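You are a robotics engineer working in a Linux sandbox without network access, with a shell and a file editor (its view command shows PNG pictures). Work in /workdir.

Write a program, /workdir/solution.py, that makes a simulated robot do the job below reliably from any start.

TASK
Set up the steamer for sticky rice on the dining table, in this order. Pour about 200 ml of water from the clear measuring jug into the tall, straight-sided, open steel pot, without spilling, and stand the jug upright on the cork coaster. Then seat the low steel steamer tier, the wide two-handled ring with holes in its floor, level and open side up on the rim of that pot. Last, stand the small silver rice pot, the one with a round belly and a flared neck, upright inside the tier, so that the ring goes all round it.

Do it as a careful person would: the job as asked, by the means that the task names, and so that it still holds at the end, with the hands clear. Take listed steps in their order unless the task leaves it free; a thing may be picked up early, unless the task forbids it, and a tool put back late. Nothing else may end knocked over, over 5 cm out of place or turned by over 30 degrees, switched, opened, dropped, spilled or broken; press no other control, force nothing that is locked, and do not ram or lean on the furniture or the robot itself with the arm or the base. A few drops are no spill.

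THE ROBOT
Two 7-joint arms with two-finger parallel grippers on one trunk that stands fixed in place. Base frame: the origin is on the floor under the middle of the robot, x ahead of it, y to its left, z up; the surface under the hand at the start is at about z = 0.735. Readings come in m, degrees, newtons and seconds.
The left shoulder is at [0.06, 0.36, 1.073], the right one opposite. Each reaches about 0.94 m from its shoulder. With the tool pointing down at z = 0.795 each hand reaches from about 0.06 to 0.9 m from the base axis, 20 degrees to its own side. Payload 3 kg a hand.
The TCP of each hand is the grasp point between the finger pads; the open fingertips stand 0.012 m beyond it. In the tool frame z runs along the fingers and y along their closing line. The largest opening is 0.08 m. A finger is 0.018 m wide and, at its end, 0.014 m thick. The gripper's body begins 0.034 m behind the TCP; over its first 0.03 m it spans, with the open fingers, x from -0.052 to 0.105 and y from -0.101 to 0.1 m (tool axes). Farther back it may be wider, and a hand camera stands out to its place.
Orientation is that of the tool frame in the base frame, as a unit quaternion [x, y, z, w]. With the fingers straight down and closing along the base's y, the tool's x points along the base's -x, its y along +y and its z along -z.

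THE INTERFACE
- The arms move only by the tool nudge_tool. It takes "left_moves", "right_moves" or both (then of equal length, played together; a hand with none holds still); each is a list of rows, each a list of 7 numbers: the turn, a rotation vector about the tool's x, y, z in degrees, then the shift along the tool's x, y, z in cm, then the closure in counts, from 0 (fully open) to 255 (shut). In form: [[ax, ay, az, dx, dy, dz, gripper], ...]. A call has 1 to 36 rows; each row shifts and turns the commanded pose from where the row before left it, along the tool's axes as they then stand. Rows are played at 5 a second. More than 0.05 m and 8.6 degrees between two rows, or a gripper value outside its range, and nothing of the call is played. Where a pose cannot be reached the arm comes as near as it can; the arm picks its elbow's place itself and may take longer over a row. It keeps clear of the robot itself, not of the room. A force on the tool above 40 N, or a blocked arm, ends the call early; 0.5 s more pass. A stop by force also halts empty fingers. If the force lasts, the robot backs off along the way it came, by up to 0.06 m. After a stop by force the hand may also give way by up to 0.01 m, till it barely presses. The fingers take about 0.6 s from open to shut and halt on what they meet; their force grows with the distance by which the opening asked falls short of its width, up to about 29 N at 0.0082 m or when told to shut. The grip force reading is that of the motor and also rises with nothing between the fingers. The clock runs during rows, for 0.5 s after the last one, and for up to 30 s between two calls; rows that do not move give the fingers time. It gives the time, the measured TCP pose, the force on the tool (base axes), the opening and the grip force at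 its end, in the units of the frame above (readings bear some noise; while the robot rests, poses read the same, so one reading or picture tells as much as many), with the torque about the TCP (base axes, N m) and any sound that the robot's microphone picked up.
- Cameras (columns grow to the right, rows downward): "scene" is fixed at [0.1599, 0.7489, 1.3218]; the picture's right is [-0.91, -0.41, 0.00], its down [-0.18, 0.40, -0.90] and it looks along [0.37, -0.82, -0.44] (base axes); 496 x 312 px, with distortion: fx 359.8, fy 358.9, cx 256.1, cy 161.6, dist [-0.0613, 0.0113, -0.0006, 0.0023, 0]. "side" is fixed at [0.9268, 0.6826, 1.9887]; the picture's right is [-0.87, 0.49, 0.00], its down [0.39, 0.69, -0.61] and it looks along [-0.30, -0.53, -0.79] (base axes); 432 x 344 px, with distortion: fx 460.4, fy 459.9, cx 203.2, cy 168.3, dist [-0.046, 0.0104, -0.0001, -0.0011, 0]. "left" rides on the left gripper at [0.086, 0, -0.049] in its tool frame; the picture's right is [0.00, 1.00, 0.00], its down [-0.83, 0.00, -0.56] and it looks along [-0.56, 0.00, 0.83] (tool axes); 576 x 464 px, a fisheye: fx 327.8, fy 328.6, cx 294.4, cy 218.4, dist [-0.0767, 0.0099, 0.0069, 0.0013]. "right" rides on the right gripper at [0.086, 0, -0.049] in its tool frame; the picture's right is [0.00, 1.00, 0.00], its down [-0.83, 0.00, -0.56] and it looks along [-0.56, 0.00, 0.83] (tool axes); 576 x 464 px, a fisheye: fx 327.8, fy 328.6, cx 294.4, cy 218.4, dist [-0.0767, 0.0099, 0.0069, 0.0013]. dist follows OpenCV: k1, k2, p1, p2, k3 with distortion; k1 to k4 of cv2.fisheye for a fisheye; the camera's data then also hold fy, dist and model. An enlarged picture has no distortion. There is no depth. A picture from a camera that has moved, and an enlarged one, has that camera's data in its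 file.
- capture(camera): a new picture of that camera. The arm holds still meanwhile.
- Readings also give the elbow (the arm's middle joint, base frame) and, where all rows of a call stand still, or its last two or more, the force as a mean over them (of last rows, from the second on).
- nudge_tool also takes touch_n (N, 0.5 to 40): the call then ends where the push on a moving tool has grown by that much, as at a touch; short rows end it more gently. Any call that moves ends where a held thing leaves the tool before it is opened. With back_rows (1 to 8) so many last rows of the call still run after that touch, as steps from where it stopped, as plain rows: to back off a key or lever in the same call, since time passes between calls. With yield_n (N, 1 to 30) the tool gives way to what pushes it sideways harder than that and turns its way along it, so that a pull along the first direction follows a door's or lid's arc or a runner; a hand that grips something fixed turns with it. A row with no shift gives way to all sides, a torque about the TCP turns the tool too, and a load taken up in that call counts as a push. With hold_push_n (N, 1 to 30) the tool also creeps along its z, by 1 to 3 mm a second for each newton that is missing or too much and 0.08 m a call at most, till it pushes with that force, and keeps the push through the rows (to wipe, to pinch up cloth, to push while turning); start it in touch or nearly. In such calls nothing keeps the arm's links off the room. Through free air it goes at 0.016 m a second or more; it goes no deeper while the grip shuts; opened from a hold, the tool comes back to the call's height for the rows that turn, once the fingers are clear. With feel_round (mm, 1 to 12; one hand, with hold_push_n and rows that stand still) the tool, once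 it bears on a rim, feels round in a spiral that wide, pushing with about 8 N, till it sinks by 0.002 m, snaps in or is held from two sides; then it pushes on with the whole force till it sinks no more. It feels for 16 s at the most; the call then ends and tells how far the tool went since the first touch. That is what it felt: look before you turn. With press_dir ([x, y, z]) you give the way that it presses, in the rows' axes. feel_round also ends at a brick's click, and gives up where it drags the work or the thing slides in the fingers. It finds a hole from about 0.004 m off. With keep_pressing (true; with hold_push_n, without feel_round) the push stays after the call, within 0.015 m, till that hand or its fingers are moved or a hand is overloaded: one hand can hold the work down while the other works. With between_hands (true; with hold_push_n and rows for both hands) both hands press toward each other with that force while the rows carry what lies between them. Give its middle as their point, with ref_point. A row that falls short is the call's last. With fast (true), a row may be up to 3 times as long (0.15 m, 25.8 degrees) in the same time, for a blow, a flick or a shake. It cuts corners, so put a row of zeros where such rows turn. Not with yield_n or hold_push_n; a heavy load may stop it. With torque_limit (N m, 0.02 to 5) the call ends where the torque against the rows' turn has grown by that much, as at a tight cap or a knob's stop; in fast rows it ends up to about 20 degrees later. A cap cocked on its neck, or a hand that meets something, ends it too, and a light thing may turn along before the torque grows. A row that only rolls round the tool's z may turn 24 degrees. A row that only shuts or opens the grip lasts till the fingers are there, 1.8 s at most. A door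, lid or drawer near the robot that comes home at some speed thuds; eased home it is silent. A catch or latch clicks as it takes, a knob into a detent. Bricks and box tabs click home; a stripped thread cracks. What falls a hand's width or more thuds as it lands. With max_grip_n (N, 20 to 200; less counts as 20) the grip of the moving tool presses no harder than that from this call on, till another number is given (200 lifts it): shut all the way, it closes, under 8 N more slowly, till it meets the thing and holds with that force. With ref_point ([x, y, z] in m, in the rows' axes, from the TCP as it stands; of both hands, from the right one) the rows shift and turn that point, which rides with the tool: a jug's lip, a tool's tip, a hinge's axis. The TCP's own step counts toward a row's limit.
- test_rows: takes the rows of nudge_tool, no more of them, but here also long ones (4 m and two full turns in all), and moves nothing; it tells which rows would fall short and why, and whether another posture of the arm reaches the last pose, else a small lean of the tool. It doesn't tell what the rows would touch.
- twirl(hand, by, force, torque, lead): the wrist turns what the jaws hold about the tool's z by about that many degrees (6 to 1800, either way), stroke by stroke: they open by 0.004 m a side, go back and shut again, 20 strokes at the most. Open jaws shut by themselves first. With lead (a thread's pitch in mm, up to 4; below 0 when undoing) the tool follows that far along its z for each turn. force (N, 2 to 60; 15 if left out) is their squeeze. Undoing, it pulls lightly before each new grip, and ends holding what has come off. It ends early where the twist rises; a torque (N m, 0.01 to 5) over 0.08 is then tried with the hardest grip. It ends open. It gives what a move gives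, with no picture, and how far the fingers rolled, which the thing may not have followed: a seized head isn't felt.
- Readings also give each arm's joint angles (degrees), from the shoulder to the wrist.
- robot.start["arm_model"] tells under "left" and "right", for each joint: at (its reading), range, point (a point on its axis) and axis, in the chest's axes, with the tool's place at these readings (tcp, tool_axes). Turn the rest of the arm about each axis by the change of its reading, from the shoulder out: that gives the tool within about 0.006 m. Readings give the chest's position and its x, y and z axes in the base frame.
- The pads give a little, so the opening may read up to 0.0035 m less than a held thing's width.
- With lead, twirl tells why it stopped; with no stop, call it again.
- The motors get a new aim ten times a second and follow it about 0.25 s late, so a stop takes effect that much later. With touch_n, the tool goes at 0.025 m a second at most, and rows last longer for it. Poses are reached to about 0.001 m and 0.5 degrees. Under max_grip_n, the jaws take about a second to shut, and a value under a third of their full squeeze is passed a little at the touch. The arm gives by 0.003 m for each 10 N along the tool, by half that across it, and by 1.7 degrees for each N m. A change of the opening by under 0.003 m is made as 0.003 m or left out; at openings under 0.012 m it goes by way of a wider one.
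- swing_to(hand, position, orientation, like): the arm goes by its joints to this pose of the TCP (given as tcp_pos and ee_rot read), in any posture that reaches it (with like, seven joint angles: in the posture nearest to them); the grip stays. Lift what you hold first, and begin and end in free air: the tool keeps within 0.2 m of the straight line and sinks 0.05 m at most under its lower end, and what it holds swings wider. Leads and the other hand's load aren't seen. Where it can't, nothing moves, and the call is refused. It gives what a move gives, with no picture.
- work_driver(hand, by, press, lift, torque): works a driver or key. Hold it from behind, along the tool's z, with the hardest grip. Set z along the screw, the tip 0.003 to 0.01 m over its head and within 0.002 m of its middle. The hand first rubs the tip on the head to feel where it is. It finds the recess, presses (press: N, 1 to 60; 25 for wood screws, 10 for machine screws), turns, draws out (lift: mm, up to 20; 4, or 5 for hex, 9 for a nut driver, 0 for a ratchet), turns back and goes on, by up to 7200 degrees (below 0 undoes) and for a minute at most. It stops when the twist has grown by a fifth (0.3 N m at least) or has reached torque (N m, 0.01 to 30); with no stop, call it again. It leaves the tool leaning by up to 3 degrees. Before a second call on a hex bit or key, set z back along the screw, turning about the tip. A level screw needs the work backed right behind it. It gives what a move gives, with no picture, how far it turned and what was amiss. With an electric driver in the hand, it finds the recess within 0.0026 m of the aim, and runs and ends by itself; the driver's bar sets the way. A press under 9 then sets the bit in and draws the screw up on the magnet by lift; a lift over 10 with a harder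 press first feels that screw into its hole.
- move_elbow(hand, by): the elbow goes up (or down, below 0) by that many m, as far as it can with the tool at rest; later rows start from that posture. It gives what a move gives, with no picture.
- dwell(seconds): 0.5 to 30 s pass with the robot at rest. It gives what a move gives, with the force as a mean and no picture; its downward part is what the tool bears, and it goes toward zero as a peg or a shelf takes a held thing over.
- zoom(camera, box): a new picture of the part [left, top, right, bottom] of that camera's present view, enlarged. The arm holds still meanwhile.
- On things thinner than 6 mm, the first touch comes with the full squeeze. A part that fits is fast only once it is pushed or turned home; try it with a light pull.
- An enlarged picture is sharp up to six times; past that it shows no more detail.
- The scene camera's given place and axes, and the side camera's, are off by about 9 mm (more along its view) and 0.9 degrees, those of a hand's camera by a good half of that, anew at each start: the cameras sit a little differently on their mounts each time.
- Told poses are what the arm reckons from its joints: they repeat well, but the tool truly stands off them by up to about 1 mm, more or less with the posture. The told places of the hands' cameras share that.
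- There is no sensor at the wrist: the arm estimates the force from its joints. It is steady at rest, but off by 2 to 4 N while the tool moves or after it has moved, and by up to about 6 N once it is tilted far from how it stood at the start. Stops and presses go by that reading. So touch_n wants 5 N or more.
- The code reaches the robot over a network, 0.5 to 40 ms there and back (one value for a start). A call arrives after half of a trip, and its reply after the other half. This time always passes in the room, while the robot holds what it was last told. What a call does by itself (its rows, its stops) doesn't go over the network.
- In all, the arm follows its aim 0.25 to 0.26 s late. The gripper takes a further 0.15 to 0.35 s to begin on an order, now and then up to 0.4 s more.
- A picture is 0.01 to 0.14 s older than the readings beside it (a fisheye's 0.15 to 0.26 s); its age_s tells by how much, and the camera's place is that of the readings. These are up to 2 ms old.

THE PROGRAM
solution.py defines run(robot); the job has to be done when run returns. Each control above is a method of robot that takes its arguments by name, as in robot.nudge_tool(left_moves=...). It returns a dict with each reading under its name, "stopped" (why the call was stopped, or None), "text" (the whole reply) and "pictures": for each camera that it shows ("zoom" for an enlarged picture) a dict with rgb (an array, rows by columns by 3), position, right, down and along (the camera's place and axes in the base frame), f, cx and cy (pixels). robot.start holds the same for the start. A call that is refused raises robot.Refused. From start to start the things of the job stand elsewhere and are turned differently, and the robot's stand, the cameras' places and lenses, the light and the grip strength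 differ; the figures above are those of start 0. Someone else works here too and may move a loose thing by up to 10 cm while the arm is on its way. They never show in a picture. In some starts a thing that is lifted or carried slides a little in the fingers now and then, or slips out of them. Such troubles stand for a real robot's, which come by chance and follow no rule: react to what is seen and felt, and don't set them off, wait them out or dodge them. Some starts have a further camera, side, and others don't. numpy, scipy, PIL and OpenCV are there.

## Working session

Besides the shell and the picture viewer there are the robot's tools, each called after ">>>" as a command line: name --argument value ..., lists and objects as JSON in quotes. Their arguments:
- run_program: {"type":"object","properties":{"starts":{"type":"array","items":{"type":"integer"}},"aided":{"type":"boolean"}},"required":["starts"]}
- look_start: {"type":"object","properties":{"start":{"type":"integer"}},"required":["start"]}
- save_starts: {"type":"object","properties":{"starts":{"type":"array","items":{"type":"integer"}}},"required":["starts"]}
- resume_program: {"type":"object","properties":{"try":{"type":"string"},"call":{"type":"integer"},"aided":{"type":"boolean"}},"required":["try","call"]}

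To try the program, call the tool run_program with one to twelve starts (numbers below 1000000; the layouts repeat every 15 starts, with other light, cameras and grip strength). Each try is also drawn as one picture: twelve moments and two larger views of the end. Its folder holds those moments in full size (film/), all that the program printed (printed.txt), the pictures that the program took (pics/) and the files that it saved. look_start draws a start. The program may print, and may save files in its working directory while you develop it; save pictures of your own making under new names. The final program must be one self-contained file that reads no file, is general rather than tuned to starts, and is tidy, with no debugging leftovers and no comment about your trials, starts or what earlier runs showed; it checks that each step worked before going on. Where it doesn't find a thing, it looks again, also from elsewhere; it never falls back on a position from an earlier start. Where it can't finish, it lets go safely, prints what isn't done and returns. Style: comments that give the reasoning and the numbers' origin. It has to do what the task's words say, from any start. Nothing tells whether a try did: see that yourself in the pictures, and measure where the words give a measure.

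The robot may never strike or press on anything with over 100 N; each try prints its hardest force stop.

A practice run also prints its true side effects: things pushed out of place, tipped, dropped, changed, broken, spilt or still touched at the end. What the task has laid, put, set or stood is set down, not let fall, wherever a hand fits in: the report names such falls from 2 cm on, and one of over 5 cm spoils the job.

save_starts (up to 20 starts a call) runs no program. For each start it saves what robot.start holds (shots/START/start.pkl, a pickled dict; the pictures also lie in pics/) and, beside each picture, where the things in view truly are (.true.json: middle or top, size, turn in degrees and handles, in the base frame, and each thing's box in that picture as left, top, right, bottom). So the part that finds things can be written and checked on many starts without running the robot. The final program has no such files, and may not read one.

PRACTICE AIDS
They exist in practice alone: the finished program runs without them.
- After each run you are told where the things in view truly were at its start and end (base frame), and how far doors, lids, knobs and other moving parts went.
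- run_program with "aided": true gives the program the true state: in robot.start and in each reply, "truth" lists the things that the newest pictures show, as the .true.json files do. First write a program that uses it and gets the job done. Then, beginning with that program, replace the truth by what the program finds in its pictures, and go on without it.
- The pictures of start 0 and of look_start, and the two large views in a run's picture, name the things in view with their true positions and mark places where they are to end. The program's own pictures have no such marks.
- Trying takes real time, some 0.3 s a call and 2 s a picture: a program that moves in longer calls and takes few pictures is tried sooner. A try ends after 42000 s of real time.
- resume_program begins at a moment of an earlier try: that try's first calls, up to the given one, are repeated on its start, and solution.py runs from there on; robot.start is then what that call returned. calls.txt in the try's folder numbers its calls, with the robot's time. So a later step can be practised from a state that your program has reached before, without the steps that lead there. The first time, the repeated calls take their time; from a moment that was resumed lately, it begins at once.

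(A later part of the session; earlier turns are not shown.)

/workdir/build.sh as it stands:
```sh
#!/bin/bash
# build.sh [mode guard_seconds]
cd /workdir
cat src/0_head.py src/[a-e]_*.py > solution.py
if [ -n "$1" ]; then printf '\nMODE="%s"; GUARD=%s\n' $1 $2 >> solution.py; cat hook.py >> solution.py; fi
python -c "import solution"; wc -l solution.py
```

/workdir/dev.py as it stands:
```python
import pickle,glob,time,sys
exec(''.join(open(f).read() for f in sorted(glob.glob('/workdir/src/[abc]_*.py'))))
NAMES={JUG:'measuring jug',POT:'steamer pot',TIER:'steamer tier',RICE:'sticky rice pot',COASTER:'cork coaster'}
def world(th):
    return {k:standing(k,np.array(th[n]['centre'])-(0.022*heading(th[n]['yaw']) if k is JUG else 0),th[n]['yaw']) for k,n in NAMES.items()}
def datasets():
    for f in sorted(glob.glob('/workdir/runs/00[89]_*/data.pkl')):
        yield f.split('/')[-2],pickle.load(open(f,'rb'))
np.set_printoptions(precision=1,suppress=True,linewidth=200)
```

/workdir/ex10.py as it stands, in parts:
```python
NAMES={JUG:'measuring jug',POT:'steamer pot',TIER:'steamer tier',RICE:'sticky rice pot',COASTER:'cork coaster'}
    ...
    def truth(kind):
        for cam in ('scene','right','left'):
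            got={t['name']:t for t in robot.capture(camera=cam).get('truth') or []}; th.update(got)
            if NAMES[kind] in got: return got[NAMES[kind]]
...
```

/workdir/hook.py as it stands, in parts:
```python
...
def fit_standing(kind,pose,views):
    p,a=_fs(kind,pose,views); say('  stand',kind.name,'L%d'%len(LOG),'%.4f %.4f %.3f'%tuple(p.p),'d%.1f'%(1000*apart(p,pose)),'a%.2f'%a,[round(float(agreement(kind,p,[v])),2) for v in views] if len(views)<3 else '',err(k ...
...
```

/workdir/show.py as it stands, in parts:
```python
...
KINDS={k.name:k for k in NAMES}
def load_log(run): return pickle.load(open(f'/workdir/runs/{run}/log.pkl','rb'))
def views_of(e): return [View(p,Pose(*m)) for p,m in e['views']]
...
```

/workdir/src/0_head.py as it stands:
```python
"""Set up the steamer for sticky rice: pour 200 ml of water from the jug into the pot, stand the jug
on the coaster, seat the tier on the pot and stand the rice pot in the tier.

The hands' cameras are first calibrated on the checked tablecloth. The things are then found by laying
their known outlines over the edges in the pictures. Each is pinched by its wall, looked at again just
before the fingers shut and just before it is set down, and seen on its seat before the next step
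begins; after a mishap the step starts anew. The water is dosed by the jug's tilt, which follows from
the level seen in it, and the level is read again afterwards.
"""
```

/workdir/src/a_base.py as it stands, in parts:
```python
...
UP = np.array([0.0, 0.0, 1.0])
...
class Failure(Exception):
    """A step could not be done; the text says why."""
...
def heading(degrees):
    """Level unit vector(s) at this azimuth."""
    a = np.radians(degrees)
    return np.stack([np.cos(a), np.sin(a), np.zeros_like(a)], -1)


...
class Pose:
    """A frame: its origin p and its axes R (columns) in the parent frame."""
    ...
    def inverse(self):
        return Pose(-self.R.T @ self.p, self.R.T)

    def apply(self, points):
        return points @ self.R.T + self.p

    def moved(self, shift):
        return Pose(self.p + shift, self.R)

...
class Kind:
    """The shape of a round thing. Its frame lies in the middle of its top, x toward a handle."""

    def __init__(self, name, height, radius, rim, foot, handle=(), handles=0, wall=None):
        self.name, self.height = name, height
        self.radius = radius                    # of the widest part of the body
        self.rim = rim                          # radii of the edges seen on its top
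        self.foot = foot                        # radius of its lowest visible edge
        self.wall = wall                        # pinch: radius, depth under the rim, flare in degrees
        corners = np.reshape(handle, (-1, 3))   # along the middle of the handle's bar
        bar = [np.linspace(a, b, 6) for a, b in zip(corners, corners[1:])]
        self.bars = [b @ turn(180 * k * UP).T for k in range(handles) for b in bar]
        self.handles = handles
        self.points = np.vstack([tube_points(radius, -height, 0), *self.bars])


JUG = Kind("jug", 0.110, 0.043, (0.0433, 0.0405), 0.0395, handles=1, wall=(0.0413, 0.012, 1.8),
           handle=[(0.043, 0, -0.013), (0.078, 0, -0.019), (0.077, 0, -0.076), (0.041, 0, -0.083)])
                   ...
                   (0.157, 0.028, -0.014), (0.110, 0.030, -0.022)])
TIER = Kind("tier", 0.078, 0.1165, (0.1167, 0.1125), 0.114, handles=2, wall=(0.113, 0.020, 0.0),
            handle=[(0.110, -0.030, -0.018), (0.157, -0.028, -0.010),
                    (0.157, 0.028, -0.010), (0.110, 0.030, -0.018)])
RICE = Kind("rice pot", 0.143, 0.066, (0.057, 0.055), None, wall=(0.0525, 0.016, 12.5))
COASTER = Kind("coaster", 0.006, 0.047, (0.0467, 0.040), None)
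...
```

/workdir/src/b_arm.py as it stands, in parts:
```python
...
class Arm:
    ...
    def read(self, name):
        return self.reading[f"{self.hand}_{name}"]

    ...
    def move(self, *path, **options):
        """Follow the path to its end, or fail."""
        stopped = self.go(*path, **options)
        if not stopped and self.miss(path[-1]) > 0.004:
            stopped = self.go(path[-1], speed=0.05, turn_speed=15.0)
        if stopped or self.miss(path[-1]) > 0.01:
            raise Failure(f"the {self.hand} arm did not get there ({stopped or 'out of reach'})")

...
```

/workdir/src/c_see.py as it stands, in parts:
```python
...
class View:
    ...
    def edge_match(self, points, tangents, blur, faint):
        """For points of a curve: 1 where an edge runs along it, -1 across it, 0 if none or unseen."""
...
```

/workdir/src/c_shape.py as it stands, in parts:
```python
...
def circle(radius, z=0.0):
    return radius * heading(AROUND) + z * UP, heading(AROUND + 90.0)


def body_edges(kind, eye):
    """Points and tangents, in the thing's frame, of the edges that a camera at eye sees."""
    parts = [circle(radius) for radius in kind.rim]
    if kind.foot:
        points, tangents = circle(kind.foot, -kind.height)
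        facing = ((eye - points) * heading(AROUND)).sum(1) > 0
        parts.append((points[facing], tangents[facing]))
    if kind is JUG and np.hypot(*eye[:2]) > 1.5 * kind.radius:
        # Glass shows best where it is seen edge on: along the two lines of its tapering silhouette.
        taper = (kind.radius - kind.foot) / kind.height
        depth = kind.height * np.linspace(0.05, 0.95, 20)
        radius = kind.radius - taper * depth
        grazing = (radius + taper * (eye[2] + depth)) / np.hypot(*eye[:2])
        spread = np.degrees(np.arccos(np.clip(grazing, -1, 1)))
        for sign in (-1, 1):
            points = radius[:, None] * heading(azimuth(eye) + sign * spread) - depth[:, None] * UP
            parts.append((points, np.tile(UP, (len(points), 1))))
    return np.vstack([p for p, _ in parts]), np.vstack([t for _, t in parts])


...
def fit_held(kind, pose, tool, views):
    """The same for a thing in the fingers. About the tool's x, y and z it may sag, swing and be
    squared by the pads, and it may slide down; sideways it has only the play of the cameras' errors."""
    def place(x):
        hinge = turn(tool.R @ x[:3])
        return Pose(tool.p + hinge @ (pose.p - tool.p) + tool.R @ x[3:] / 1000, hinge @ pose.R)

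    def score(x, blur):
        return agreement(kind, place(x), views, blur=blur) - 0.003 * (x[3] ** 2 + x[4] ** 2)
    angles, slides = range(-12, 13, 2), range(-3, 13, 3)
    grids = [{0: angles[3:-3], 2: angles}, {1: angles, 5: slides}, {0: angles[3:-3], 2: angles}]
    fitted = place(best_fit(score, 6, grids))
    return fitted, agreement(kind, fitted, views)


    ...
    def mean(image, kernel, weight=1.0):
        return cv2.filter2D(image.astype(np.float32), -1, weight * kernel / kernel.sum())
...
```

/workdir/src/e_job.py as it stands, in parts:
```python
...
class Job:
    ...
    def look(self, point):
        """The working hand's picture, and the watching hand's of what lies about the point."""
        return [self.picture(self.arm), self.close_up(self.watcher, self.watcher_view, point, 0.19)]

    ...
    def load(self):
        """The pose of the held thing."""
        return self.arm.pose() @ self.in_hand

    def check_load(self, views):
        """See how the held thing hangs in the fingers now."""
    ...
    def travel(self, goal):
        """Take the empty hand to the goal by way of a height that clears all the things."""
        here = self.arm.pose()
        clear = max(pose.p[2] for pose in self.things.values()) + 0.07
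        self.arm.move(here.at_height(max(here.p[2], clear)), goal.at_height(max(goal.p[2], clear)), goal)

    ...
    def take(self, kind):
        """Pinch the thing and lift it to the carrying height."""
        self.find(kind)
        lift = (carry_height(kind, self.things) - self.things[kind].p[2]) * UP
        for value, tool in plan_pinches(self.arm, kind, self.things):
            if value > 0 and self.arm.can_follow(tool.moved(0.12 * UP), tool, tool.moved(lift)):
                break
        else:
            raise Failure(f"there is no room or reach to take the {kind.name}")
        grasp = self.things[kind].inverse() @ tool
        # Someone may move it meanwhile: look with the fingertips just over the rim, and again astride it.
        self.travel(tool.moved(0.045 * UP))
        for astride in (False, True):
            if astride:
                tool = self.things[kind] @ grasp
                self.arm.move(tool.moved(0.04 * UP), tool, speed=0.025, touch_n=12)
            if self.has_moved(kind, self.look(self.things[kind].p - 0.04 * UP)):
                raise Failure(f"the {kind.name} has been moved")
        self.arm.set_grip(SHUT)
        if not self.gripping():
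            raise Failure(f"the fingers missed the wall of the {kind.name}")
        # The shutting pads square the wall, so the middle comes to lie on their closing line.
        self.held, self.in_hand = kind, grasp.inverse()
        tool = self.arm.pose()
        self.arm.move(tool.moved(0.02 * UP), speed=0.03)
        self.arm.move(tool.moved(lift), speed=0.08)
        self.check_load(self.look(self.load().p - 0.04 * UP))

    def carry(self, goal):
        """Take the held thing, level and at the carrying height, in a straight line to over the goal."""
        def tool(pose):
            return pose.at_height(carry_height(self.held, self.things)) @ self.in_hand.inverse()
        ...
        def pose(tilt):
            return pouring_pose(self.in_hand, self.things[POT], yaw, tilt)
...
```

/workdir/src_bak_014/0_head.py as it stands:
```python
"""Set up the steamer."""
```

>>> run_program --starts '[1,32,33,34,36,38,48,49,50,51,52,53]' --aided true

```text
start 1: the program ran to its end; ended at 276 s after 150 calls; force stops 0; side effects: none; picture: runs/021_start1/film.png
truly, at the start (base frame, m): measuring jug middle [0.527, 0.082, 0.79], turned 95.0 degrees; steamer pot middle [0.74, 0.13, 0.83], turned 90.0 degrees; cork coaster middle [0.395, 0.114, 0.738], turned -3.0 degrees; steamer tier middle [0.516, -0.241, 0.774], turned 8.0 degrees; sticky rice pot middle [0.504, 0.284, 0.806], turned -112.0 degrees
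truly, at the end (base frame, m): measuring jug middle [0.527, 0.082, 0.79], turned 95.0 degrees; steamer pot middle [0.74, 0.13, 0.83], turned 90.0 degrees; cork coaster middle [0.395, 0.114, 0.738], turned -3.0 degrees; steamer tier middle [0.524, -0.171, 0.774], turned 45.0 degrees; sticky rice pot middle [0.507, 0.274, 0.806], turned -126.0 degrees; plastic box lid middle [0.725, -0.625, 0.988], turned 130.0 degrees
rice 6/1 -1/1 -0/1 8/1 -1/1 -0/0 -0/1 -1/1 | tier 1/1 10/0 0/1 2/1

start 32: the program ran to its end; ended at 291 s after 150 calls; force stops 0; side effects: none; picture: runs/021_start32/film.png
truly, at the start (base frame, m): measuring jug middle [0.5, 0.09, 0.79], turned 90.0 degrees; steamer pot middle [0.717, 0.199, 0.83], turned -95.0 degrees; cork coaster middle [0.46, 0.19, 0.738], turned 90.0 degrees; steamer tier middle [0.427, -0.199, 0.774], turned 73.0 degrees; sticky rice pot middle [0.489, 0.333, 0.806], turned 177.0 degrees
truly, at the end (base frame, m): measuring jug middle [0.5, 0.09, 0.79], turned 90.0 degrees; steamer pot middle [0.717, 0.199, 0.83], turned -95.0 degrees; cork coaster middle [0.46, 0.19, 0.738], turned 90.0 degrees; steamer tier middle [0.425, -0.182, 0.774], turned 80.0 degrees; sticky rice pot middle [0.487, 0.339, 0.806], turned 177.0 degrees; plastic box lid middle [0.725, -0.575, 0.988], turned 130.0 degrees
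rice -1/1 -0/0 -1/0 -1/1 11/1 -1/1 -0/0 -1/0 | tier 2/2 2/1 1/1 2/1

start 33: the program ran to its end; ended at 275 s after 148 calls; force stops 0; side effects: none; picture: runs/021_start33/film.png
truly, at the start (base frame, m): measuring jug middle [0.454, -0.035, 0.79], turned -15.0 degrees; steamer pot middle [0.74, 0.08, 0.83], turned 90.0 degrees; cork coaster middle [0.46, 0.09, 0.738], turned 90.0 degrees; steamer tier middle [0.56, -0.27, 0.774], turned 90.0 degrees; sticky rice pot middle [0.479, 0.227, 0.806], turned 100.0 degrees
truly, at the end (base frame, m): measuring jug middle [0.454, -0.035, 0.79], turned -15.0 degrees; steamer pot middle [0.74, 0.08, 0.83], turned 90.0 degrees; cork coaster middle [0.46, 0.09, 0.738], turned 90.0 degrees; steamer tier middle [0.56, -0.307, 0.774], turned 70.0 degrees; sticky rice pot middle [0.48, 0.218, 0.806], turned 85.0 degrees; plastic box lid middle [0.725, -0.675, 0.988], turned 130.0 degrees
rice -1/0 -1/1 -0/0 -0/0 0/0 -1/0 -1/0 -1/0 | tier 8/2 9/2 3/2 LOST@63

start 34: the program ran to its end; ended at 285 s after 152 calls; force stops 0; side effects: none; picture: runs/021_start34/film.png
truly, at the start (base frame, m): measuring jug middle [0.5, -0.01, 0.79], turned 90.0 degrees; steamer pot middle [0.74, 0.08, 0.83], turned 90.0 degrees; cork coaster middle [0.46, 0.09, 0.738], turned 90.0 degrees; steamer tier middle [0.572, -0.235, 0.774], turned 176.0 degrees; sticky rice pot middle [0.54, 0.21, 0.806], turned 90.0 degrees
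truly, at the end (base frame, m): measuring jug middle [0.5, -0.01, 0.79], turned 90.0 degrees; steamer pot middle [0.74, 0.08, 0.83], turned 90.0 degrees; cork coaster middle [0.46, 0.09, 0.738], turned 90.0 degrees; steamer tier middle [0.585, -0.302, 0.774], turned 139.0 degrees; sticky rice pot middle [0.58, 0.294, 0.806], turned 90.0 degrees; plastic box lid middle [0.725, -0.675, 0.988], turned 130.0 degrees
rice -0/0 -1/0 -2/1 -1/1 -1/1 -1/0 -1/1 -0/0 | tier 2/1 2/1 2/1 11/0

start 36: the program ran to its end; ended at 286 s after 150 calls; force stops 0; side effects: none; picture: runs/021_start36/film.png
truly, at the start (base frame, m): measuring jug middle [0.449, -0.047, 0.79], turned 143.0 degrees; steamer pot middle [0.74, 0.08, 0.83], turned 90.0 degrees; cork coaster middle [0.46, 0.09, 0.738], turned 90.0 degrees; steamer tier middle [0.441, -0.335, 0.774], turned -107.0 degrees; sticky rice pot middle [0.599, 0.339, 0.806], turned 68.0 degrees
truly, at the end (base frame, m): measuring jug middle [0.449, -0.047, 0.79], turned 143.0 degrees; steamer pot middle [0.74, 0.08, 0.83], turned 90.0 degrees; cork coaster middle [0.46, 0.09, 0.738], turned 90.0 degrees; steamer tier middle [0.465, -0.31, 0.774], turned -90.0 degrees; sticky rice pot middle [0.597, 0.333, 0.806], turned 59.0 degrees; plastic box lid middle [0.725, -0.675, 0.988], turned 130.0 degrees
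rice -0/1 -1/1 -1/1 -1/1 -1/0 -1/1 0/1 5/1 | tier 3/2 2/2 4/2 3/2

start 38: the program ran to its end; ended at 283 s after 152 calls; force stops 0; side effects: none; picture: runs/021_start38/film.png
truly, at the start (base frame, m): measuring jug middle [0.5, 0.04, 0.79], turned 90.0 degrees; steamer pot middle [0.74, 0.13, 0.83], turned 90.0 degrees; cork coaster middle [0.483, 0.173, 0.738], turned 180.0 degrees; steamer tier middle [0.56, -0.22, 0.774], turned 90.0 degrees; sticky rice pot middle [0.521, 0.319, 0.806], turned -71.0 degrees
truly, at the end (base frame, m): measuring jug middle [0.5, 0.04, 0.79], turned 90.0 degrees; steamer pot middle [0.74, 0.13, 0.83], turned 90.0 degrees; cork coaster middle [0.483, 0.173, 0.738], turned 180.0 degrees; steamer tier middle [0.486, -0.204, 0.774], turned 85.0 degrees; sticky rice pot middle [0.524, 0.313, 0.806], turned -85.0 degrees; plastic box lid middle [0.725, -0.625, 0.988], turned 130.0 degrees
rice -0/1 17/3 -1/1 -0/0 -1/1 -1/0 10/0 -1/1 | tier 2/1 2/1 2/1 2/1

start 48: the program ran to its end; ended at 283 s after 150 calls; force stops 0; side effects: none; picture: runs/021_start48/film.png
truly, at the start (base frame, m): measuring jug middle [0.454, -0.035, 0.79], turned -15.0 degrees; steamer pot middle [0.74, 0.08, 0.83], turned 90.0 degrees; cork coaster middle [0.46, 0.09, 0.738], turned 90.0 degrees; steamer tier middle [0.56, -0.27, 0.774], turned 90.0 degrees; sticky rice pot middle [0.479, 0.227, 0.806], turned 99.0 degrees
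truly, at the end (base frame, m): measuring jug middle [0.454, -0.035, 0.79], turned -15.0 degrees; steamer pot middle [0.74, 0.08, 0.83], turned 90.0 degrees; cork coaster middle [0.46, 0.09, 0.738], turned 90.0 degrees; steamer tier middle [0.561, -0.241, 0.774], turned 105.0 degrees; sticky rice pot middle [0.477, 0.242, 0.806], turned 121.0 degrees; plastic box lid middle [0.725, -0.675, 0.988], turned 130.0 degrees
rice 0/0 -1/0 -0/0 -1/0 -1/0 -1/1 -0/1 -1/1 | tier 4/2 7/2 16/2 2/2

start 49: the program ran to its end; ended at 277 s after 150 calls; force stops 0; side effects: none; picture: runs/021_start49/film.png
truly, at the start (base frame, m): measuring jug middle [0.5, -0.01, 0.79], turned 90.0 degrees; steamer pot middle [0.74, 0.08, 0.83], turned 90.0 degrees; cork coaster middle [0.46, 0.09, 0.738], turned 90.0 degrees; steamer tier middle [0.572, -0.235, 0.774], turned 176.0 degrees; sticky rice pot middle [0.54, 0.21, 0.806], turned 90.0 degrees
truly, at the end (base frame, m): measuring jug middle [0.5, -0.01, 0.79], turned 90.0 degrees; steamer pot middle [0.74, 0.08, 0.83], turned 90.0 degrees; cork coaster middle [0.46, 0.09, 0.738], turned 90.0 degrees; steamer tier middle [0.582, -0.299, 0.774], turned 140.0 degrees; sticky rice pot middle [0.583, 0.249, 0.806], turned 85.0 degrees; plastic box lid middle [0.725, -0.675, 0.988], turned 130.0 degrees
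rice 14/1 -0/1 -1/0 -1/0 -0/1 -1/0 -1/0 -1/1 | tier 3/2 4/2 LOST@75 3/2

start 50: the program ran to its end; ended at 284 s after 150 calls; force stops 0; side effects: none; picture: runs/021_start50/film.png
truly, at the start (base frame, m): measuring jug middle [0.418, -0.07, 0.79], turned -134.0 degrees; steamer pot middle [0.74, 0.08, 0.83], turned 90.0 degrees; cork coaster middle [0.46, 0.09, 0.738], turned 90.0 degrees; steamer tier middle [0.431, -0.404, 0.774], turned 99.0 degrees; sticky rice pot middle [0.509, 0.247, 0.806], turned 108.0 degrees; plastic box lid middle [0.725, -0.675, 0.988], turned 130.0 degrees
truly, at the end (base frame, m): measuring jug middle [0.418, -0.07, 0.79], turned -134.0 degrees; steamer pot middle [0.74, 0.08, 0.83], turned 90.0 degrees; cork coaster middle [0.46, 0.09, 0.738], turned 90.0 degrees; steamer tier middle [0.474, -0.421, 0.774], turned 116.0 degrees; sticky rice pot middle [0.507, 0.255, 0.806], turned 121.0 degrees; plastic box lid middle [0.725, -0.675, 0.988], turned 130.0 degrees
rice -1/0 -0/0 6/0 -1/0 13/0 -0/0 -1/0 -0/0 | tier 4/2 3/2 3/2 4/2

start 51: the program ran to its end; ended at 289 s after 150 calls; force stops 0; side effects: none; picture: runs/021_start51/film.png
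truly, at the start (base frame, m): measuring jug middle [0.449, -0.047, 0.79], turned 143.0 degrees; steamer pot middle [0.74, 0.08, 0.83], turned 90.0 degrees; cork coaster middle [0.46, 0.09, 0.738], turned 90.0 degrees; steamer tier middle [0.441, -0.335, 0.774], turned -107.0 degrees; sticky rice pot middle [0.599, 0.339, 0.806], turned 68.0 degrees
truly, at the end (base frame, m): measuring jug middle [0.449, -0.047, 0.79], turned 143.0 degrees; steamer pot middle [0.74, 0.08, 0.83], turned 90.0 degrees; cork coaster middle [0.46, 0.09, 0.738], turned 90.0 degrees; steamer tier middle [0.455, -0.313, 0.774], turned -95.0 degrees; sticky rice pot middle [0.6, 0.34, 0.806], turned 59.0 degrees; plastic box lid middle [0.725, -0.675, 0.988], turned 130.0 degrees
rice 6/2 -0/0 -1/1 -1/1 -1/0 9/1 -1/1 -1/1 | tier 1/1 1/1 2/1 1/1

start 52: the program ran to its end; ended at 283 s after 150 calls; force stops 0; side effects: none; picture: runs/021_start52/film.png
truly, at the start (base frame, m): measuring jug middle [0.55, -0.01, 0.79], turned 90.0 degrees; steamer pot middle [0.79, 0.08, 0.83], turned 90.0 degrees; cork coaster middle [0.51, 0.09, 0.738], turned 90.0 degrees; steamer tier middle [0.454, -0.379, 0.774], turned 86.0 degrees; sticky rice pot middle [0.541, 0.228, 0.806], turned -14.0 degrees
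truly, at the end (base frame, m): measuring jug middle [0.55, -0.01, 0.79], turned 90.0 degrees; steamer pot middle [0.79, 0.08, 0.83], turned 90.0 degrees; cork coaster middle [0.51, 0.09, 0.738], turned 90.0 degrees; steamer tier middle [0.389, -0.393, 0.774], turned 50.0 degrees; sticky rice pot middle [0.543, 0.227, 0.806], turned -23.0 degrees
rice 0/2 -0/0 -0/1 -0/1 -1/1 -0/0 -1/1 -1/0 | tier 1/1 1/1 12/2 1/1

start 53: the program ran to its end; ended at 277 s after 150 calls; force stops 0; side effects: none; picture: runs/021_start53/film.png
truly, at the start (base frame, m): measuring jug middle [0.5, 0.04, 0.79], turned 90.0 degrees; steamer pot middle [0.74, 0.13, 0.83], turned 90.0 degrees; cork coaster middle [0.483, 0.173, 0.738], turned 180.0 degrees; steamer tier middle [0.56, -0.22, 0.774], turned 90.0 degrees; sticky rice pot middle [0.521, 0.319, 0.806], turned -71.0 degrees
truly, at the end (base frame, m): measuring jug middle [0.5, 0.04, 0.79], turned 90.0 degrees; steamer pot middle [0.74, 0.13, 0.83], turned 90.0 degrees; cork coaster middle [0.483, 0.173, 0.738], turned 180.0 degrees; steamer tier middle [0.551, -0.239, 0.774], turned 80.0 degrees; sticky rice pot middle [0.517, 0.308, 0.806], turned -85.0 degrees; plastic box lid middle [0.725, -0.625, 0.988], turned 130.0 degrees
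rice -1/1 -1/0 -0/0 -1/1 -1/0 -2/1 -0/0 -1/1 | tier 2/1 2/1 2/1 1/1
```

```bash
cd /workdir && cat > t11.py <<'EOF'
from show import *
import sys
def err(kind,pose,truth):
    t=truth[NAMES[kind]]; c=pose.apply(np.array([0,0,-kind.height/2]))
    tc=np.array(t['centre'])-(0.022*heading(t['yaw']) if kind is JUG else 0)
    return 1000*(c-tc)
res={}
for run in sorted(glob.glob('runs/014_start*')):
    L=load_log(run.split('/')[1])
    for i,e in enumerate(L):
        if e['tag']!='held': continue
        k=KINDS[e['kind']]; V=views_of(e); tool=Pose(*e['tool']); st=Pose(*e['start'])
        row=[]
        for up in (0,0.017):       # also as if the thing had slid 17 mm unnoticed
            t0=time.time(); p,a=fit_held(k,st.moved(-up*tool.R[:,2]) if i!=44 or '34' not in run else st,tool,V); row+= [np.linalg.norm(err(k,p,e['truth'])),a,time.time()-t0]
        old=np.linalg.norm(err(k,Pose(*e['pose']),e['truth']))
        res.setdefault(k.name,[]).append([old,*row])
        if max(row[0],row[3])>7: print(run,i,k.name,'old %.1f'%old,np.round(row,2).tolist())
for k,r in res.items(): r=np.array(r); print(k,len(r),'mean',np.round(r.mean(0),2).tolist(),'max',np.round(r.max(0),2).tolist())
EOF
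echo OLD; python t11.py | tail -12
python - <<'EOF'
def sub(f,a,b):
    s=open(f).read(); assert s.count(a)==1,(f,a,s.count(a)); open(f,'w').write(s.replace(a,b))
sub('src/c_shape.py','''    angles, slides = range(-12, 13, 2), range(-3, 13, 3)
    grids = [{0: angles[3:-3], 2: angles}, {1: angles, 5: slides}, {0: angles[3:-3], 2: angles}]
''','''    angles, slides = range(-12, 13, 2), range(-3, 28, 3)
    grids = [{0: angles[4:-4], 2: angles, 5: slides}, {1: angles, 5: slides}, {0: angles, 2: angles}]
''')
EOF
echo NEW; python t11.py
```

```text
OLD
runs/014_start39 40 rice pot old 2.6 [2.56, 0.6, 0.36, 19.38, 0.19, 0.33]
runs/014_start40 15 jug old 2.5 [2.47, 0.29, 0.46, 22.94, 0.11, 0.48]
runs/014_start40 17 jug old 2.8 [2.8, 0.37, 0.42, 23.19, 0.28, 0.45]
runs/014_start40 19 jug old 5.7 [5.68, 0.35, 0.46, 14.84, 0.23, 0.44]
runs/014_start40 46 rice pot old 1.4 [1.38, 0.49, 0.36, 11.52, 0.38, 0.34]
runs/014_start40 48 rice pot old 1.5 [1.55, 0.48, 0.32, 8.49, 0.28, 0.32]
runs/014_start41 38 rice pot old 3.5 [3.55, 0.3, 0.33, 20.49, 0.18, 0.36]
runs/014_start41 39 rice pot old 2.1 [2.07, 0.25, 0.36, 9.07, 0.15, 0.33]
runs/014_start41 41 rice pot old 3.2 [3.19, 0.27, 0.34, 15.14, 0.17, 0.33]
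jug 48 mean [2.85, 2.85, 0.44, 0.44, 6.46, 0.41, 0.46] max [5.68, 5.68, 0.58, 0.5, 24.93, 0.58, 0.55]
tier 36 mean [2.52, 2.52, 0.46, 0.37, 7.05, 0.43, 0.43] max [6.81, 6.81, 0.6, 0.45, 45.0, 0.56, 0.49]
rice pot 30 mean [4.24, 4.24, 0.43, 0.33, 13.32, 0.29, 0.34] max [18.97, 18.97, 0.6, 0.38, 34.64, 0.57, 0.44]
NEW
runs/014_start30 37 rice pot old 6.6 [7.39, 0.3, 0.63, 7.03, 0.3, 0.64]
runs/014_start30 40 rice pot old 2.1 [2.11, 0.52, 0.66, 7.4, 0.42, 0.62]
runs/014_start34 44 rice pot old 19.0 [9.49, 0.38, 0.65, 9.49, 0.38, 0.66]
runs/014_start34 45 rice pot old 2.2 [4.06, 0.33, 0.73, 12.59, 0.35, 0.65]
runs/014_start35 38 rice pot old 12.3 [10.72, 0.24, 0.62, 10.28, 0.23, 0.62]
runs/014_start35 39 rice pot old 1.4 [8.19, 0.49, 0.68, 1.4, 0.58, 0.64]
runs/014_start39 39 rice pot old 9.4 [9.29, 0.29, 0.64, 8.85, 0.29, 0.64]
runs/014_start39 40 rice pot old 2.6 [2.56, 0.6, 0.69, 8.14, 0.47, 0.65]
jug 48 mean [2.85, 2.92, 0.44, 0.95, 2.86, 0.44, 0.95] max [5.68, 6.07, 0.58, 1.06, 5.73, 0.58, 1.02]
tier 36 mean [2.52, 2.52, 0.46, 0.75, 2.52, 0.46, 0.76] max [6.81, 6.79, 0.6, 0.82, 6.75, 0.56, 0.83]
rice pot 30 mean [4.24, 4.1, 0.43, 0.65, 4.56, 0.43, 0.64] max [18.97, 10.72, 0.6, 0.73, 12.59, 0.58, 0.7]
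```

```bash
cd /workdir && cat > t12.py <<'EOF'
from show import *
S=[]
for run in sorted(glob.glob('runs/014_start*')):
    for e in load_log(run.split('/')[1]):
        if e['kind']=='rice pot' and e['tag']=='stand' and e['views'] and e['a']>0.4:
            for v in views_of(e): S.append((v,fit_standing(RICE,Pose(*e['pose']),[v])[0]))
print(len(S))
rs=np.arange(0.040,0.0501,0.001); print('      ',1000*rs)
for d in np.arange(0.034,0.0481,0.002):
    row=[]
    for r in rs:
        m=[]
        for v,P in S:
            p,t=circle(r,-d); a,s=v.edge_match(P.apply(p),t,0.0,8.0); m.append(a.sum()/max(s.sum(),30))
        row.append(100*np.mean(m))
    print('%.3f'%d,np.round(row))
EOF
python t12.py
```

```text
68
       [40. 41. 42. 43. 44. 45. 46. 47. 48. 49. 50.]
0.034 [ 7.  8.  9.  9.  7.  4.  4.  7. 11. 12. 10.]
0.036 [ 8.  9. 11. 10.  8.  6.  7. 10. 13. 12. 12.]
0.038 [12. 13. 13. 13. 12. 10. 11. 15. 17. 15. 12.]
0.040 [ 7. 12. 18. 21. 18. 18. 23. 23. 15. 10.  8.]
0.042 [ 4.  6. 12. 23. 34. 35. 27. 14.  7.  6.  6.]
0.044 [ 9. 12. 17. 23. 25. 23. 19. 13. 10.  8.  7.]
0.046 [11. 13. 15. 16. 17. 14.  9.  7.  8.  9. 10.]
0.048 [ 9. 10. 10. 11. 12. 10.  7.  4.  4.  5.  8.]
```

```bash
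cd /workdir && python - <<'EOF'
def sub(f,a,b):
    s=open(f).read(); assert s.count(a)==1,(f,a,s.count(a)); open(f,'w').write(s.replace(a,b))
sub('src/a_base.py','foot, handle=(), handles=0, wall=None):','foot, neck=None, handle=(), handles=0, wall=None):')
sub('src/a_base.py','''        self.wall = wall  ''','''        self.neck = neck                        # radius and depth of a crease round the body
        self.wall = wall  ''')
sub('src/a_base.py','(0.057, 0.055), None, wall=(0.0525, 0.016, 12.5))','(0.057, 0.055), None, neck=(0.0445, 0.042), wall=(0.047, 0.027, 14.0))')
sub('src/a_base.py','wall=(0.113, 0.020, 0.0)','wall=(0.113, 0.027, 0.0)')
sub('src/a_base.py','''JUG = Kind("jug"''','''# The steel things are pinched as deep as the fingers go, so that one that slides is still held.
# The jug is pinched only as deep as the pads, or the hand's body would stand in the stream.
JUG = Kind("jug"''')
sub('src/c_shape.py','''    if kind.foot:
''','''    if kind.neck:
        parts.append(circle(kind.neck[0], -kind.neck[1]))
    if kind.foot:
''')
f='src/e_job.py'
sub(f,'''        self.travel(tool.moved(0.045 * UP))
''','''        over = (kind.wall[1] + 0.03) * UP
        self.travel(tool.moved(over))
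''')
sub(f,'self.arm.move(tool.moved(0.04 * UP), tool, speed=0.025, touch_n=12)','self.arm.move(tool.moved(over - 0.005 * UP), tool, speed=0.025, touch_n=12)')
sub(f,'''        self.check_load(self.look(self.load().p - 0.04 * UP))

''','''        self.check_load(self.look(self.load().p - 0.04 * UP))
        if self.in_hand.inverse().p[2] > -0.003:                # under 15 mm of wall are left between the pads
            raise Failure(f"the {kind.name} has slid to the fingertips")

''')
EOF
python t11.py; python t6.py 4 | cut -c1-230
```

```text
runs/014_start35 38 rice pot old 12.3 [10.92, 0.13, 0.72, 10.85, 0.13, 0.7]
runs/014_start39 39 rice pot old 9.4 [8.62, 0.17, 0.72, 7.92, 0.17, 0.73]
runs/014_start39 40 rice pot old 2.6 [1.12, 0.38, 0.87, 8.69, 0.34, 0.7]
jug 48 mean [2.85, 2.92, 0.44, 0.92, 2.86, 0.44, 0.91] max [5.68, 6.07, 0.58, 1.01, 5.73, 0.58, 1.03]
tier 36 mean [2.52, 2.52, 0.46, 0.72, 2.52, 0.46, 0.73] max [6.81, 6.79, 0.6, 0.82, 6.75, 0.56, 0.79]
rice pot 30 mean [4.24, 2.6, 0.34, 0.73, 3.22, 0.33, 0.73] max [18.97, 10.92, 0.44, 0.87, 10.85, 0.45, 0.81]
[(30, 379), (35, 355), (40, 328), (45, 298), (50, 262), (55, 219), (60, 173), (65, 129), (70, 90), (75, 55), (80, 27), (85, 6), (90, 0)] 495.3073305080041
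[(20, 0.062), (25, 0.063), (30, 0.061), (35, 0.054), (40, 0.047), (45, 0.041), (50, 0.034), (55, 0.027), (60, 0.019), (65, 0.012), (70, 0.005), (75, 0.011), (80, 0.017), (85, 0.022), (90, 0.028)]
0  jugl 1.0 w-15 tw24 1.0 turn-50 | pour 56/81/92 | tiel 1.0 w120 tw55 1.0 turn0 | tier 1.0 w-165 tw43 1.0 turn0 | ricl 1.0 w-175 tw33 1.0 turn0
0 coaster to 0.52 0.16 jugl 1.0 w-15 tw24 0.5 turn-100 | pour 56/81/92 | tiel 1.0 w120 tw55 1.0 turn0 | tier 1.0 w-165 tw43 1.0 turn0 | ricl 1.0 w-175 tw33 1.0 turn0
1  jugl 0.7 w135 tw122 1.0 turn-20 | pour 56/81/92 | tiel 1.0 w135 tw36 1.0 turn0 | tier 1.0 w150 tw11 1.0 turn30 | ricl 1.0 w180 tw34 1.0 turn0
1 pot to 0.71 0.05 jugl -0.1 w165 tw154 1.0 turn-50 | pour 56/81/92 | tiel 1.0 w135 tw36 1.0 turn0 | tier 1.0 w150 tw11 1.0 turn0 | ricl 1.0 w180 tw34 1.0 turn0
2  jugl 0.8 w130 tw117 0.8 turn-170 | pour 95/121/132 | tiel 1.0 w135 tw31 1.0 turn0 | tier 1.0 w150 tw24 1.0 turn60 | ricl 1.0 w-170 tw30 1.0 turn0
2 pot to 0.66 0.17 jugl 0.6 w135 tw123 0.4 turn20 | pour 143/170/181 | tiel 1.0 w135 tw31 1.0 turn0 | tier 1.0 w150 tw24 1.0 turn10 | ricl 1.0 w-170 tw30 1.0 turn0
3  jugl 1.0 w25 tw22 0.6 turn-60 | pour 39/64/75 | tiel 1.0 w140 tw32 1.0 turn0 | tier 1.0 w180 tw32 1.0 turn0 | ricl 1.0 w170 tw36 1.0 turn0
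4  jugl 1.0 w-15 tw20 0.6 turn150 | pour 39/64/75 | tiel 1.0 w140 tw34 1.0 turn0 | tier 1.0 w-145 tw72 1.0 turn0 | ricl 1.0 w170 tw37 1.0 turn0
5  jugl 1.0 w-20 tw19 1.0 turn-30 | pour 39/64/75 | tiel 1.0 w135 tw23 1.0 turn0 | tier 1.0 w60 tw82 1.0 turn100 | ricl 1.0 w175 tw35 1.0 turn0
5 pot to 0.65 0.09 jugl 1.0 w-80 tw75 0.4 turn-40 | pour 122/148/160 | tiel 1.0 w135 tw23 1.0 turn0 | tier 1.0 w60 tw82 1.0 turn70 | ricl 1.0 w175 tw35 1.0 turn0
6  jugl 1.0 w-105 tw101 1.0 turn10 | pour 39/64/75 | tiel 1.0 w130 tw32 1.0 turn0 | tier 1.0 w120 tw36 1.0 turn40 | ricl 1.0 w-175 tw37 1.0 turn0
7  jugl 1.0 w-15 tw23 0.5 turn-90 | pour -5/18/29 | tiel 1.0 w130 tw31 1.0 turn0 | tier 0.9 w125 tw23 1.0 turn60 | ricl 1.0 w175 tw34 1.0 turn0
8  jugl 1.0 w-15 tw24 0.7 turn-80 | pour 56/81/92 | tiel 1.0 w140 tw34 1.0 turn0 | tier 1.0 w-175 tw31 1.0 turn0 | ricl 1.0 w-175 tw34 1.0 turn0
9  jugl 1.0 w-15 tw26 0.3 turn-80 | pour 10/34/45 | tiel 1.0 w145 tw32 1.0 turn0 | tier 1.0 w160 tw1 0.7 turn50 | ricl 1.0 w180 tw34 1.0 turn0
9 tier to 0.64 -0.27 jugl 1.0 w-15 tw26 0.3 turn-80 | pour 10/34/45 | tiel 1.0 w130 tw48 1.0 turn0 | tier 1.0 w-155 tw64 0.7 turn10 | ricl 1.0 w180 tw34 1.0 turn0
9 tier to 0.68 -0.23 jugl 1.0 w-15 tw26 0.3 turn-80 | pour 10/34/45 | tiel 1.0 w135 tw47 1.0 turn0 | tier 1.0 w-150 tw67 0.7 turn0 | ricl 1.0 w180 tw34 1.0 turn0
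9 pot to 0.88 0.16 jugl 1.0 w15 tw2 0.5 turn-50 | pour -61/-38/-28 | tiel 1.0 w145 tw32 1.0 turn0 | tier 1.0 w160 tw1 -1.6 turn50 | ricl 1.0 w180 tw34 0.3 turn-10
10  jugl 0.7 w-110 tw120 1.0 turn30 | pour 56/81/92 | tiel 1.0 w-145 tw57 1.0 turn0 | tier 1.0 w140 tw30 1.0 turn40 | ricl 1.0 w180 tw36 1.0 turn0
11  jugl 1.0 w-15 tw26 1.0 turn-20 | pour 10/34/45 | tiel 1.0 w125 tw50 1.0 turn0 | tier 1.0 w-160 tw47 0.7 turn10 | ricl 1.0 w-170 tw37 1.0 turn0
12  jugl 1.0 w0 tw2 0.6 turn-70 | pour 56/81/92 | tiel 1.0 w130 tw31 1.0 turn0 | tier 1.0 w115 tw40 1.0 turn70 | ricl 1.0 w175 tw38 1.0 turn0
13  jugl 1.0 w60 tw54 1.0 turn50 | pour 100/126/138 | tiel 1.0 w140 tw33 1.0 turn0 | tier 1.0 w-175 tw32 1.0 turn0 | ricl 1.0 w-155 tw12 1.0 turn0
14  jugl 1.0 w-60 tw62 0.7 turn0 | pour 56/81/92 | tiel 1.0 w140 tw33 1.0 turn0 | tier 1.0 w155 tw8 1.0 turn30 | ricl 1.0 w175 tw38 1.0 turn0
```

```bash
cd /workdir && ./build.sh dry 2700
```

```text
1156 solution.py
```

>>> run_program --starts '[33,36,55,56,57,58,59,61,62,64,65,67]' --aided true

```text
start 33: the program ran to its end; ended at 263 s after 171 calls; force stops 0; side effects: none; picture: runs/022_start33/film.png
truly, at the start (base frame, m): measuring jug middle [0.454, -0.035, 0.79], turned -15.0 degrees; steamer pot middle [0.74, 0.08, 0.83], turned 90.0 degrees; cork coaster middle [0.46, 0.09, 0.738], turned 90.0 degrees; steamer tier middle [0.56, -0.27, 0.774], turned 90.0 degrees; sticky rice pot middle [0.479, 0.227, 0.806], turned 100.0 degrees
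truly, at the end (base frame, m): measuring jug middle [0.461, 0.07, 0.796], turned -87.0 degrees; steamer pot middle [0.74, 0.08, 0.83], turned 90.0 degrees; cork coaster middle [0.46, 0.09, 0.738], turned 90.0 degrees; steamer tier middle [0.739, 0.08, 0.964], turned 99.0 degrees; sticky rice pot middle [0.736, 0.079, 1.001], turned 100.0 degrees
Starting the step anew: the tier has been moved.
Done but for the amount: about 0 of the jug's 282 ml were poured.

start 36: the program ran to its end; ended at 244 s after 154 calls; force stops 0; side effects: none; picture: runs/022_start36/film.png
truly, at the start (base frame, m): measuring jug middle [0.449, -0.047, 0.79], turned 143.0 degrees; steamer pot middle [0.74, 0.08, 0.83], turned 90.0 degrees; cork coaster middle [0.46, 0.09, 0.738], turned 90.0 degrees; steamer tier middle [0.441, -0.335, 0.774], turned -107.0 degrees; sticky rice pot middle [0.599, 0.339, 0.806], turned 68.0 degrees
truly, at the end (base frame, m): measuring jug middle [0.443, 0.099, 0.796], turned 150.0 degrees; steamer pot middle [0.74, 0.08, 0.83], turned 90.0 degrees; cork coaster middle [0.46, 0.09, 0.738], turned 90.0 degrees; steamer tier middle [0.738, 0.082, 0.964], turned -72.0 degrees; sticky rice pot middle [0.731, 0.077, 1.001], turned 48.0 degrees
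Done but for the amount: about 0 of the jug's 248 ml were poured.

start 55: the program ran to its end; ended at 244 s after 154 calls; force stops 0; side effects: none; picture: runs/022_start55/film.png
truly, at the start (base frame, m): measuring jug middle [0.522, 0.075, 0.79], turned -68.0 degrees; steamer pot middle [0.74, 0.13, 0.83], turned 90.0 degrees; cork coaster middle [0.392, -0.012, 0.738], turned -98.0 degrees; steamer tier middle [0.426, -0.234, 0.774], turned -3.0 degrees; sticky rice pot middle [0.535, 0.291, 0.806], turned 7.0 degrees
truly, at the end (base frame, m): measuring jug middle [0.41, -0.014, 0.796], turned -10.0 degrees; steamer pot middle [0.74, 0.13, 0.83], turned 90.0 degrees; cork coaster middle [0.392, -0.012, 0.738], turned -98.0 degrees; steamer tier middle [0.741, 0.131, 0.964], turned 35.0 degrees; sticky rice pot middle [0.743, 0.132, 1.001], turned 19.0 degrees
Done but for the amount: about 0 of the jug's 273 ml were poured.

start 56: the program ran to its end; ended at 326 s after 229 calls; force stops 0; side effects: none; picture: runs/022_start56/film.png
truly, at the start (base frame, m): measuring jug middle [0.55, 0.04, 0.79], turned 90.0 degrees; steamer pot middle [0.79, 0.13, 0.83], turned 90.0 degrees; cork coaster middle [0.51, 0.14, 0.738], turned 90.0 degrees; steamer tier middle [0.527, -0.206, 0.774], turned 162.0 degrees; sticky rice pot middle [0.684, 0.385, 0.806], turned 167.0 degrees
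truly, at the end (base frame, m): measuring jug middle [0.517, 0.158, 0.796], turned 64.0 degrees; steamer pot middle [0.79, 0.13, 0.83], turned 90.0 degrees; cork coaster middle [0.51, 0.14, 0.738], turned 90.0 degrees; steamer tier middle [0.791, 0.132, 0.964], turned 171.0 degrees; sticky rice pot middle [0.684, 0.385, 0.806], turned 167.0 degrees
Starting the step anew: the rice pot is not where it was.
Starting the step anew: the rice pot is not where it was.
Starting the step anew: the rice pot is not where it was.
Starting the step anew: the rice pot is not where it was.
Stopped: the rice pot is not where it was. Not done: stand the rice pot in the tier.

start 57: the program ran to its end; ended at 243 s after 154 calls; force stops 0; side effects: none; picture: runs/022_start57/film.png
truly, at the start (base frame, m): measuring jug middle [0.399, -0.018, 0.79], turned 84.0 degrees; steamer pot middle [0.74, 0.13, 0.83], turned 90.0 degrees; cork coaster middle [0.46, 0.14, 0.738], turned 90.0 degrees; steamer tier middle [0.434, -0.343, 0.774], turned -177.0 degrees; sticky rice pot middle [0.54, 0.26, 0.806], turned 90.0 degrees
truly, at the end (base frame, m): measuring jug middle [0.449, 0.127, 0.796], turned -131.0 degrees; steamer pot middle [0.74, 0.13, 0.83], turned 90.0 degrees; cork coaster middle [0.46, 0.14, 0.738], turned 90.0 degrees; steamer tier middle [0.74, 0.131, 0.964], turned -109.0 degrees; sticky rice pot middle [0.742, 0.131, 1.001], turned 90.0 degrees
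Done but for the amount: about 0 of the jug's 256 ml were poured.

start 58: the program ran to its end; ended at 375 s after 262 calls; force stops 0; side effects: none; picture: runs/022_start58/film.png
truly, at the start (base frame, m): measuring jug middle [0.46, 0.005, 0.79], turned 10.0 degrees; steamer pot middle [0.69, 0.13, 0.83], turned 90.0 degrees; cork coaster middle [0.41, 0.14, 0.738], turned 90.0 degrees; steamer tier middle [0.553, -0.23, 0.774], turned 90.0 degrees; sticky rice pot middle [0.481, 0.33, 0.806], turned 80.0 degrees
truly, at the end (base frame, m): measuring jug middle [0.421, 0.158, 0.796], turned 62.0 degrees; steamer pot middle [0.69, 0.13, 0.83], turned 90.0 degrees; cork coaster middle [0.41, 0.14, 0.738], turned 90.0 degrees; steamer tier middle [0.689, 0.13, 0.964], turned 105.0 degrees; sticky rice pot middle [0.69, 0.133, 1.001], turned 81.0 degrees
Starting the step anew: the left arm did not get there (stopped in row 6 (left hand): the held thing left the tool; the commanded pose is now the measured one).
Starting the step anew: the tier has been moved.
Starting the step anew: the right arm did not get there (stopped in row 7 (right hand): the held thing left the tool; the commanded pose is now the measured one).
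Starting the step anew: the right arm did not get there (stopped in row 7 (right hand): the held thing left the tool; the commanded pose is now the measured one).
Starting the step anew: the right arm did not get there (stopped in row 7 (right hand): the held thing left the tool; the commanded pose is now the measured one).
Done but for the amount: about 0 of the jug's 278 ml were poured.

start 59: the program ran to its end; ended at 259 s after 166 calls; force stops 0; side effects: none; picture: runs/022_start59/film.png
truly, at the start (base frame, m): measuring jug middle [0.417, 0.017, 0.79], turned -172.0 degrees; steamer pot middle [0.74, 0.13, 0.83], turned 90.0 degrees; cork coaster middle [0.46, 0.14, 0.738], turned 90.0 degrees; steamer tier middle [0.537, -0.205, 0.774], turned 11.0 degrees; sticky rice pot middle [0.54, 0.26, 0.806], turned 90.0 degrees
truly, at the end (base frame, m): measuring jug middle [0.44, 0.142, 0.796], turned -179.0 degrees; steamer pot middle [0.74, 0.13, 0.83], turned 90.0 degrees; cork coaster middle [0.46, 0.14, 0.738], turned 90.0 degrees; steamer tier middle [0.739, 0.13, 0.964], turned 40.0 degrees; sticky rice pot middle [0.741, 0.134, 1.001], turned 95.0 degrees
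Starting the step anew: the rice pot has been moved.
Done but for the amount: about 0 of the jug's 288 ml were poured.

start 61: the program ran to its end; ended at 235 s after 151 calls; force stops 0; side effects: none; picture: runs/022_start61/film.png
truly, at the start (base frame, m): measuring jug middle [0.527, 0.082, 0.79], turned 95.0 degrees; steamer pot middle [0.74, 0.13, 0.83], turned 90.0 degrees; cork coaster middle [0.395, 0.114, 0.738], turned -3.0 degrees; steamer tier middle [0.516, -0.241, 0.774], turned 8.0 degrees; sticky rice pot middle [0.504, 0.284, 0.806], turned -112.0 degrees
truly, at the end (base frame, m): measuring jug middle [0.404, 0.133, 0.796], turned 68.0 degrees; steamer pot middle [0.74, 0.13, 0.83], turned 90.0 degrees; cork coaster middle [0.395, 0.114, 0.738], turned -3.0 degrees; steamer tier middle [0.737, 0.134, 0.964], turned 35.0 degrees; sticky rice pot middle [0.738, 0.137, 1.001], turned -111.0 degrees
Done but for the amount: about 0 of the jug's 254 ml were poured.

start 62: the program ran to its end; ended at 247 s after 154 calls; force stops 0; side effects: none; picture: runs/022_start62/film.png
truly, at the start (base frame, m): measuring jug middle [0.5, 0.09, 0.79], turned 90.0 degrees; steamer pot middle [0.717, 0.199, 0.83], turned -95.0 degrees; cork coaster middle [0.46, 0.19, 0.738], turned 90.0 degrees; steamer tier middle [0.427, -0.199, 0.774], turned 73.0 degrees; sticky rice pot middle [0.489, 0.333, 0.806], turned 177.0 degrees; plastic box lid middle [0.725, -0.575, 0.988], turned 130.0 degrees
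truly, at the end (base frame, m): measuring jug middle [0.463, 0.17, 0.796], turned -78.0 degrees; steamer pot middle [0.717, 0.199, 0.83], turned -95.0 degrees; cork coaster middle [0.46, 0.19, 0.738], turned 90.0 degrees; steamer tier middle [0.715, 0.201, 0.964], turned 136.0 degrees; sticky rice pot middle [0.716, 0.201, 1.001], turned 172.0 degrees
Done but for the amount: about 0 of the jug's 301 ml were poured.

start 64: the program ran to its end; ended at 247 s after 154 calls; force stops 0; side effects: none; picture: runs/022_start64/film.png
truly, at the start (base frame, m): measuring jug middle [0.5, -0.01, 0.79], turned 90.0 degrees; steamer pot middle [0.74, 0.08, 0.83], turned 90.0 degrees; cork coaster middle [0.46, 0.09, 0.738], turned 90.0 degrees; steamer tier middle [0.572, -0.235, 0.774], turned 176.0 degrees; sticky rice pot middle [0.54, 0.21, 0.806], turned 90.0 degrees
truly, at the end (base frame, m): measuring jug middle [0.451, 0.074, 0.796], turned -117.0 degrees; steamer pot middle [0.74, 0.08, 0.83], turned 90.0 degrees; cork coaster middle [0.46, 0.09, 0.738], turned 90.0 degrees; steamer tier middle [0.739, 0.08, 0.964], turned 169.0 degrees; sticky rice pot middle [0.737, 0.08, 1.001], turned 91.0 degrees
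Done but for the amount: about 0 of the jug's 280 ml were poured.

start 65: the program ran to its end; ended at 241 s after 158 calls; force stops 0; side effects: none; picture: runs/022_start65/film.png
truly, at the start (base frame, m): measuring jug middle [0.418, -0.07, 0.79], turned -134.0 degrees; steamer pot middle [0.74, 0.08, 0.83], turned 90.0 degrees; cork coaster middle [0.46, 0.09, 0.738], turned 90.0 degrees; steamer tier middle [0.431, -0.404, 0.774], turned 99.0 degrees; sticky rice pot middle [0.509, 0.247, 0.806], turned 108.0 degrees
truly, at the end (base frame, m): measuring jug middle [0.44, 0.088, 0.796], turned -171.0 degrees; steamer pot middle [0.74, 0.08, 0.83], turned 90.0 degrees; cork coaster middle [0.46, 0.09, 0.738], turned 90.0 degrees; steamer tier middle [0.743, 0.08, 0.964], turned -161.0 degrees; sticky rice pot middle [0.744, 0.081, 1.001], turned 114.0 degrees
Done but for the amount: about 0 of the jug's 274 ml were poured.

start 67: the program ran to its end; ended at 255 s after 160 calls; force stops 0; side effects: none; picture: runs/022_start67/film.png
truly, at the start (base frame, m): measuring jug middle [0.55, -0.01, 0.79], turned 90.0 degrees; steamer pot middle [0.79, 0.08, 0.83], turned 90.0 degrees; cork coaster middle [0.51, 0.09, 0.738], turned 90.0 degrees; steamer tier middle [0.454, -0.379, 0.774], turned 86.0 degrees; sticky rice pot middle [0.541, 0.228, 0.806], turned -14.0 degrees
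truly, at the end (base frame, m): measuring jug middle [0.533, 0.088, 0.796], turned -5.0 degrees; steamer pot middle [0.79, 0.08, 0.83], turned 90.0 degrees; cork coaster middle [0.51, 0.09, 0.738], turned 90.0 degrees; steamer tier middle [0.786, 0.08, 0.964], turned 142.0 degrees; sticky rice pot middle [0.787, 0.082, 1.001], turned -17.0 degrees
Done but for the amount: about 0 of the jug's 269 ml were poured.
```

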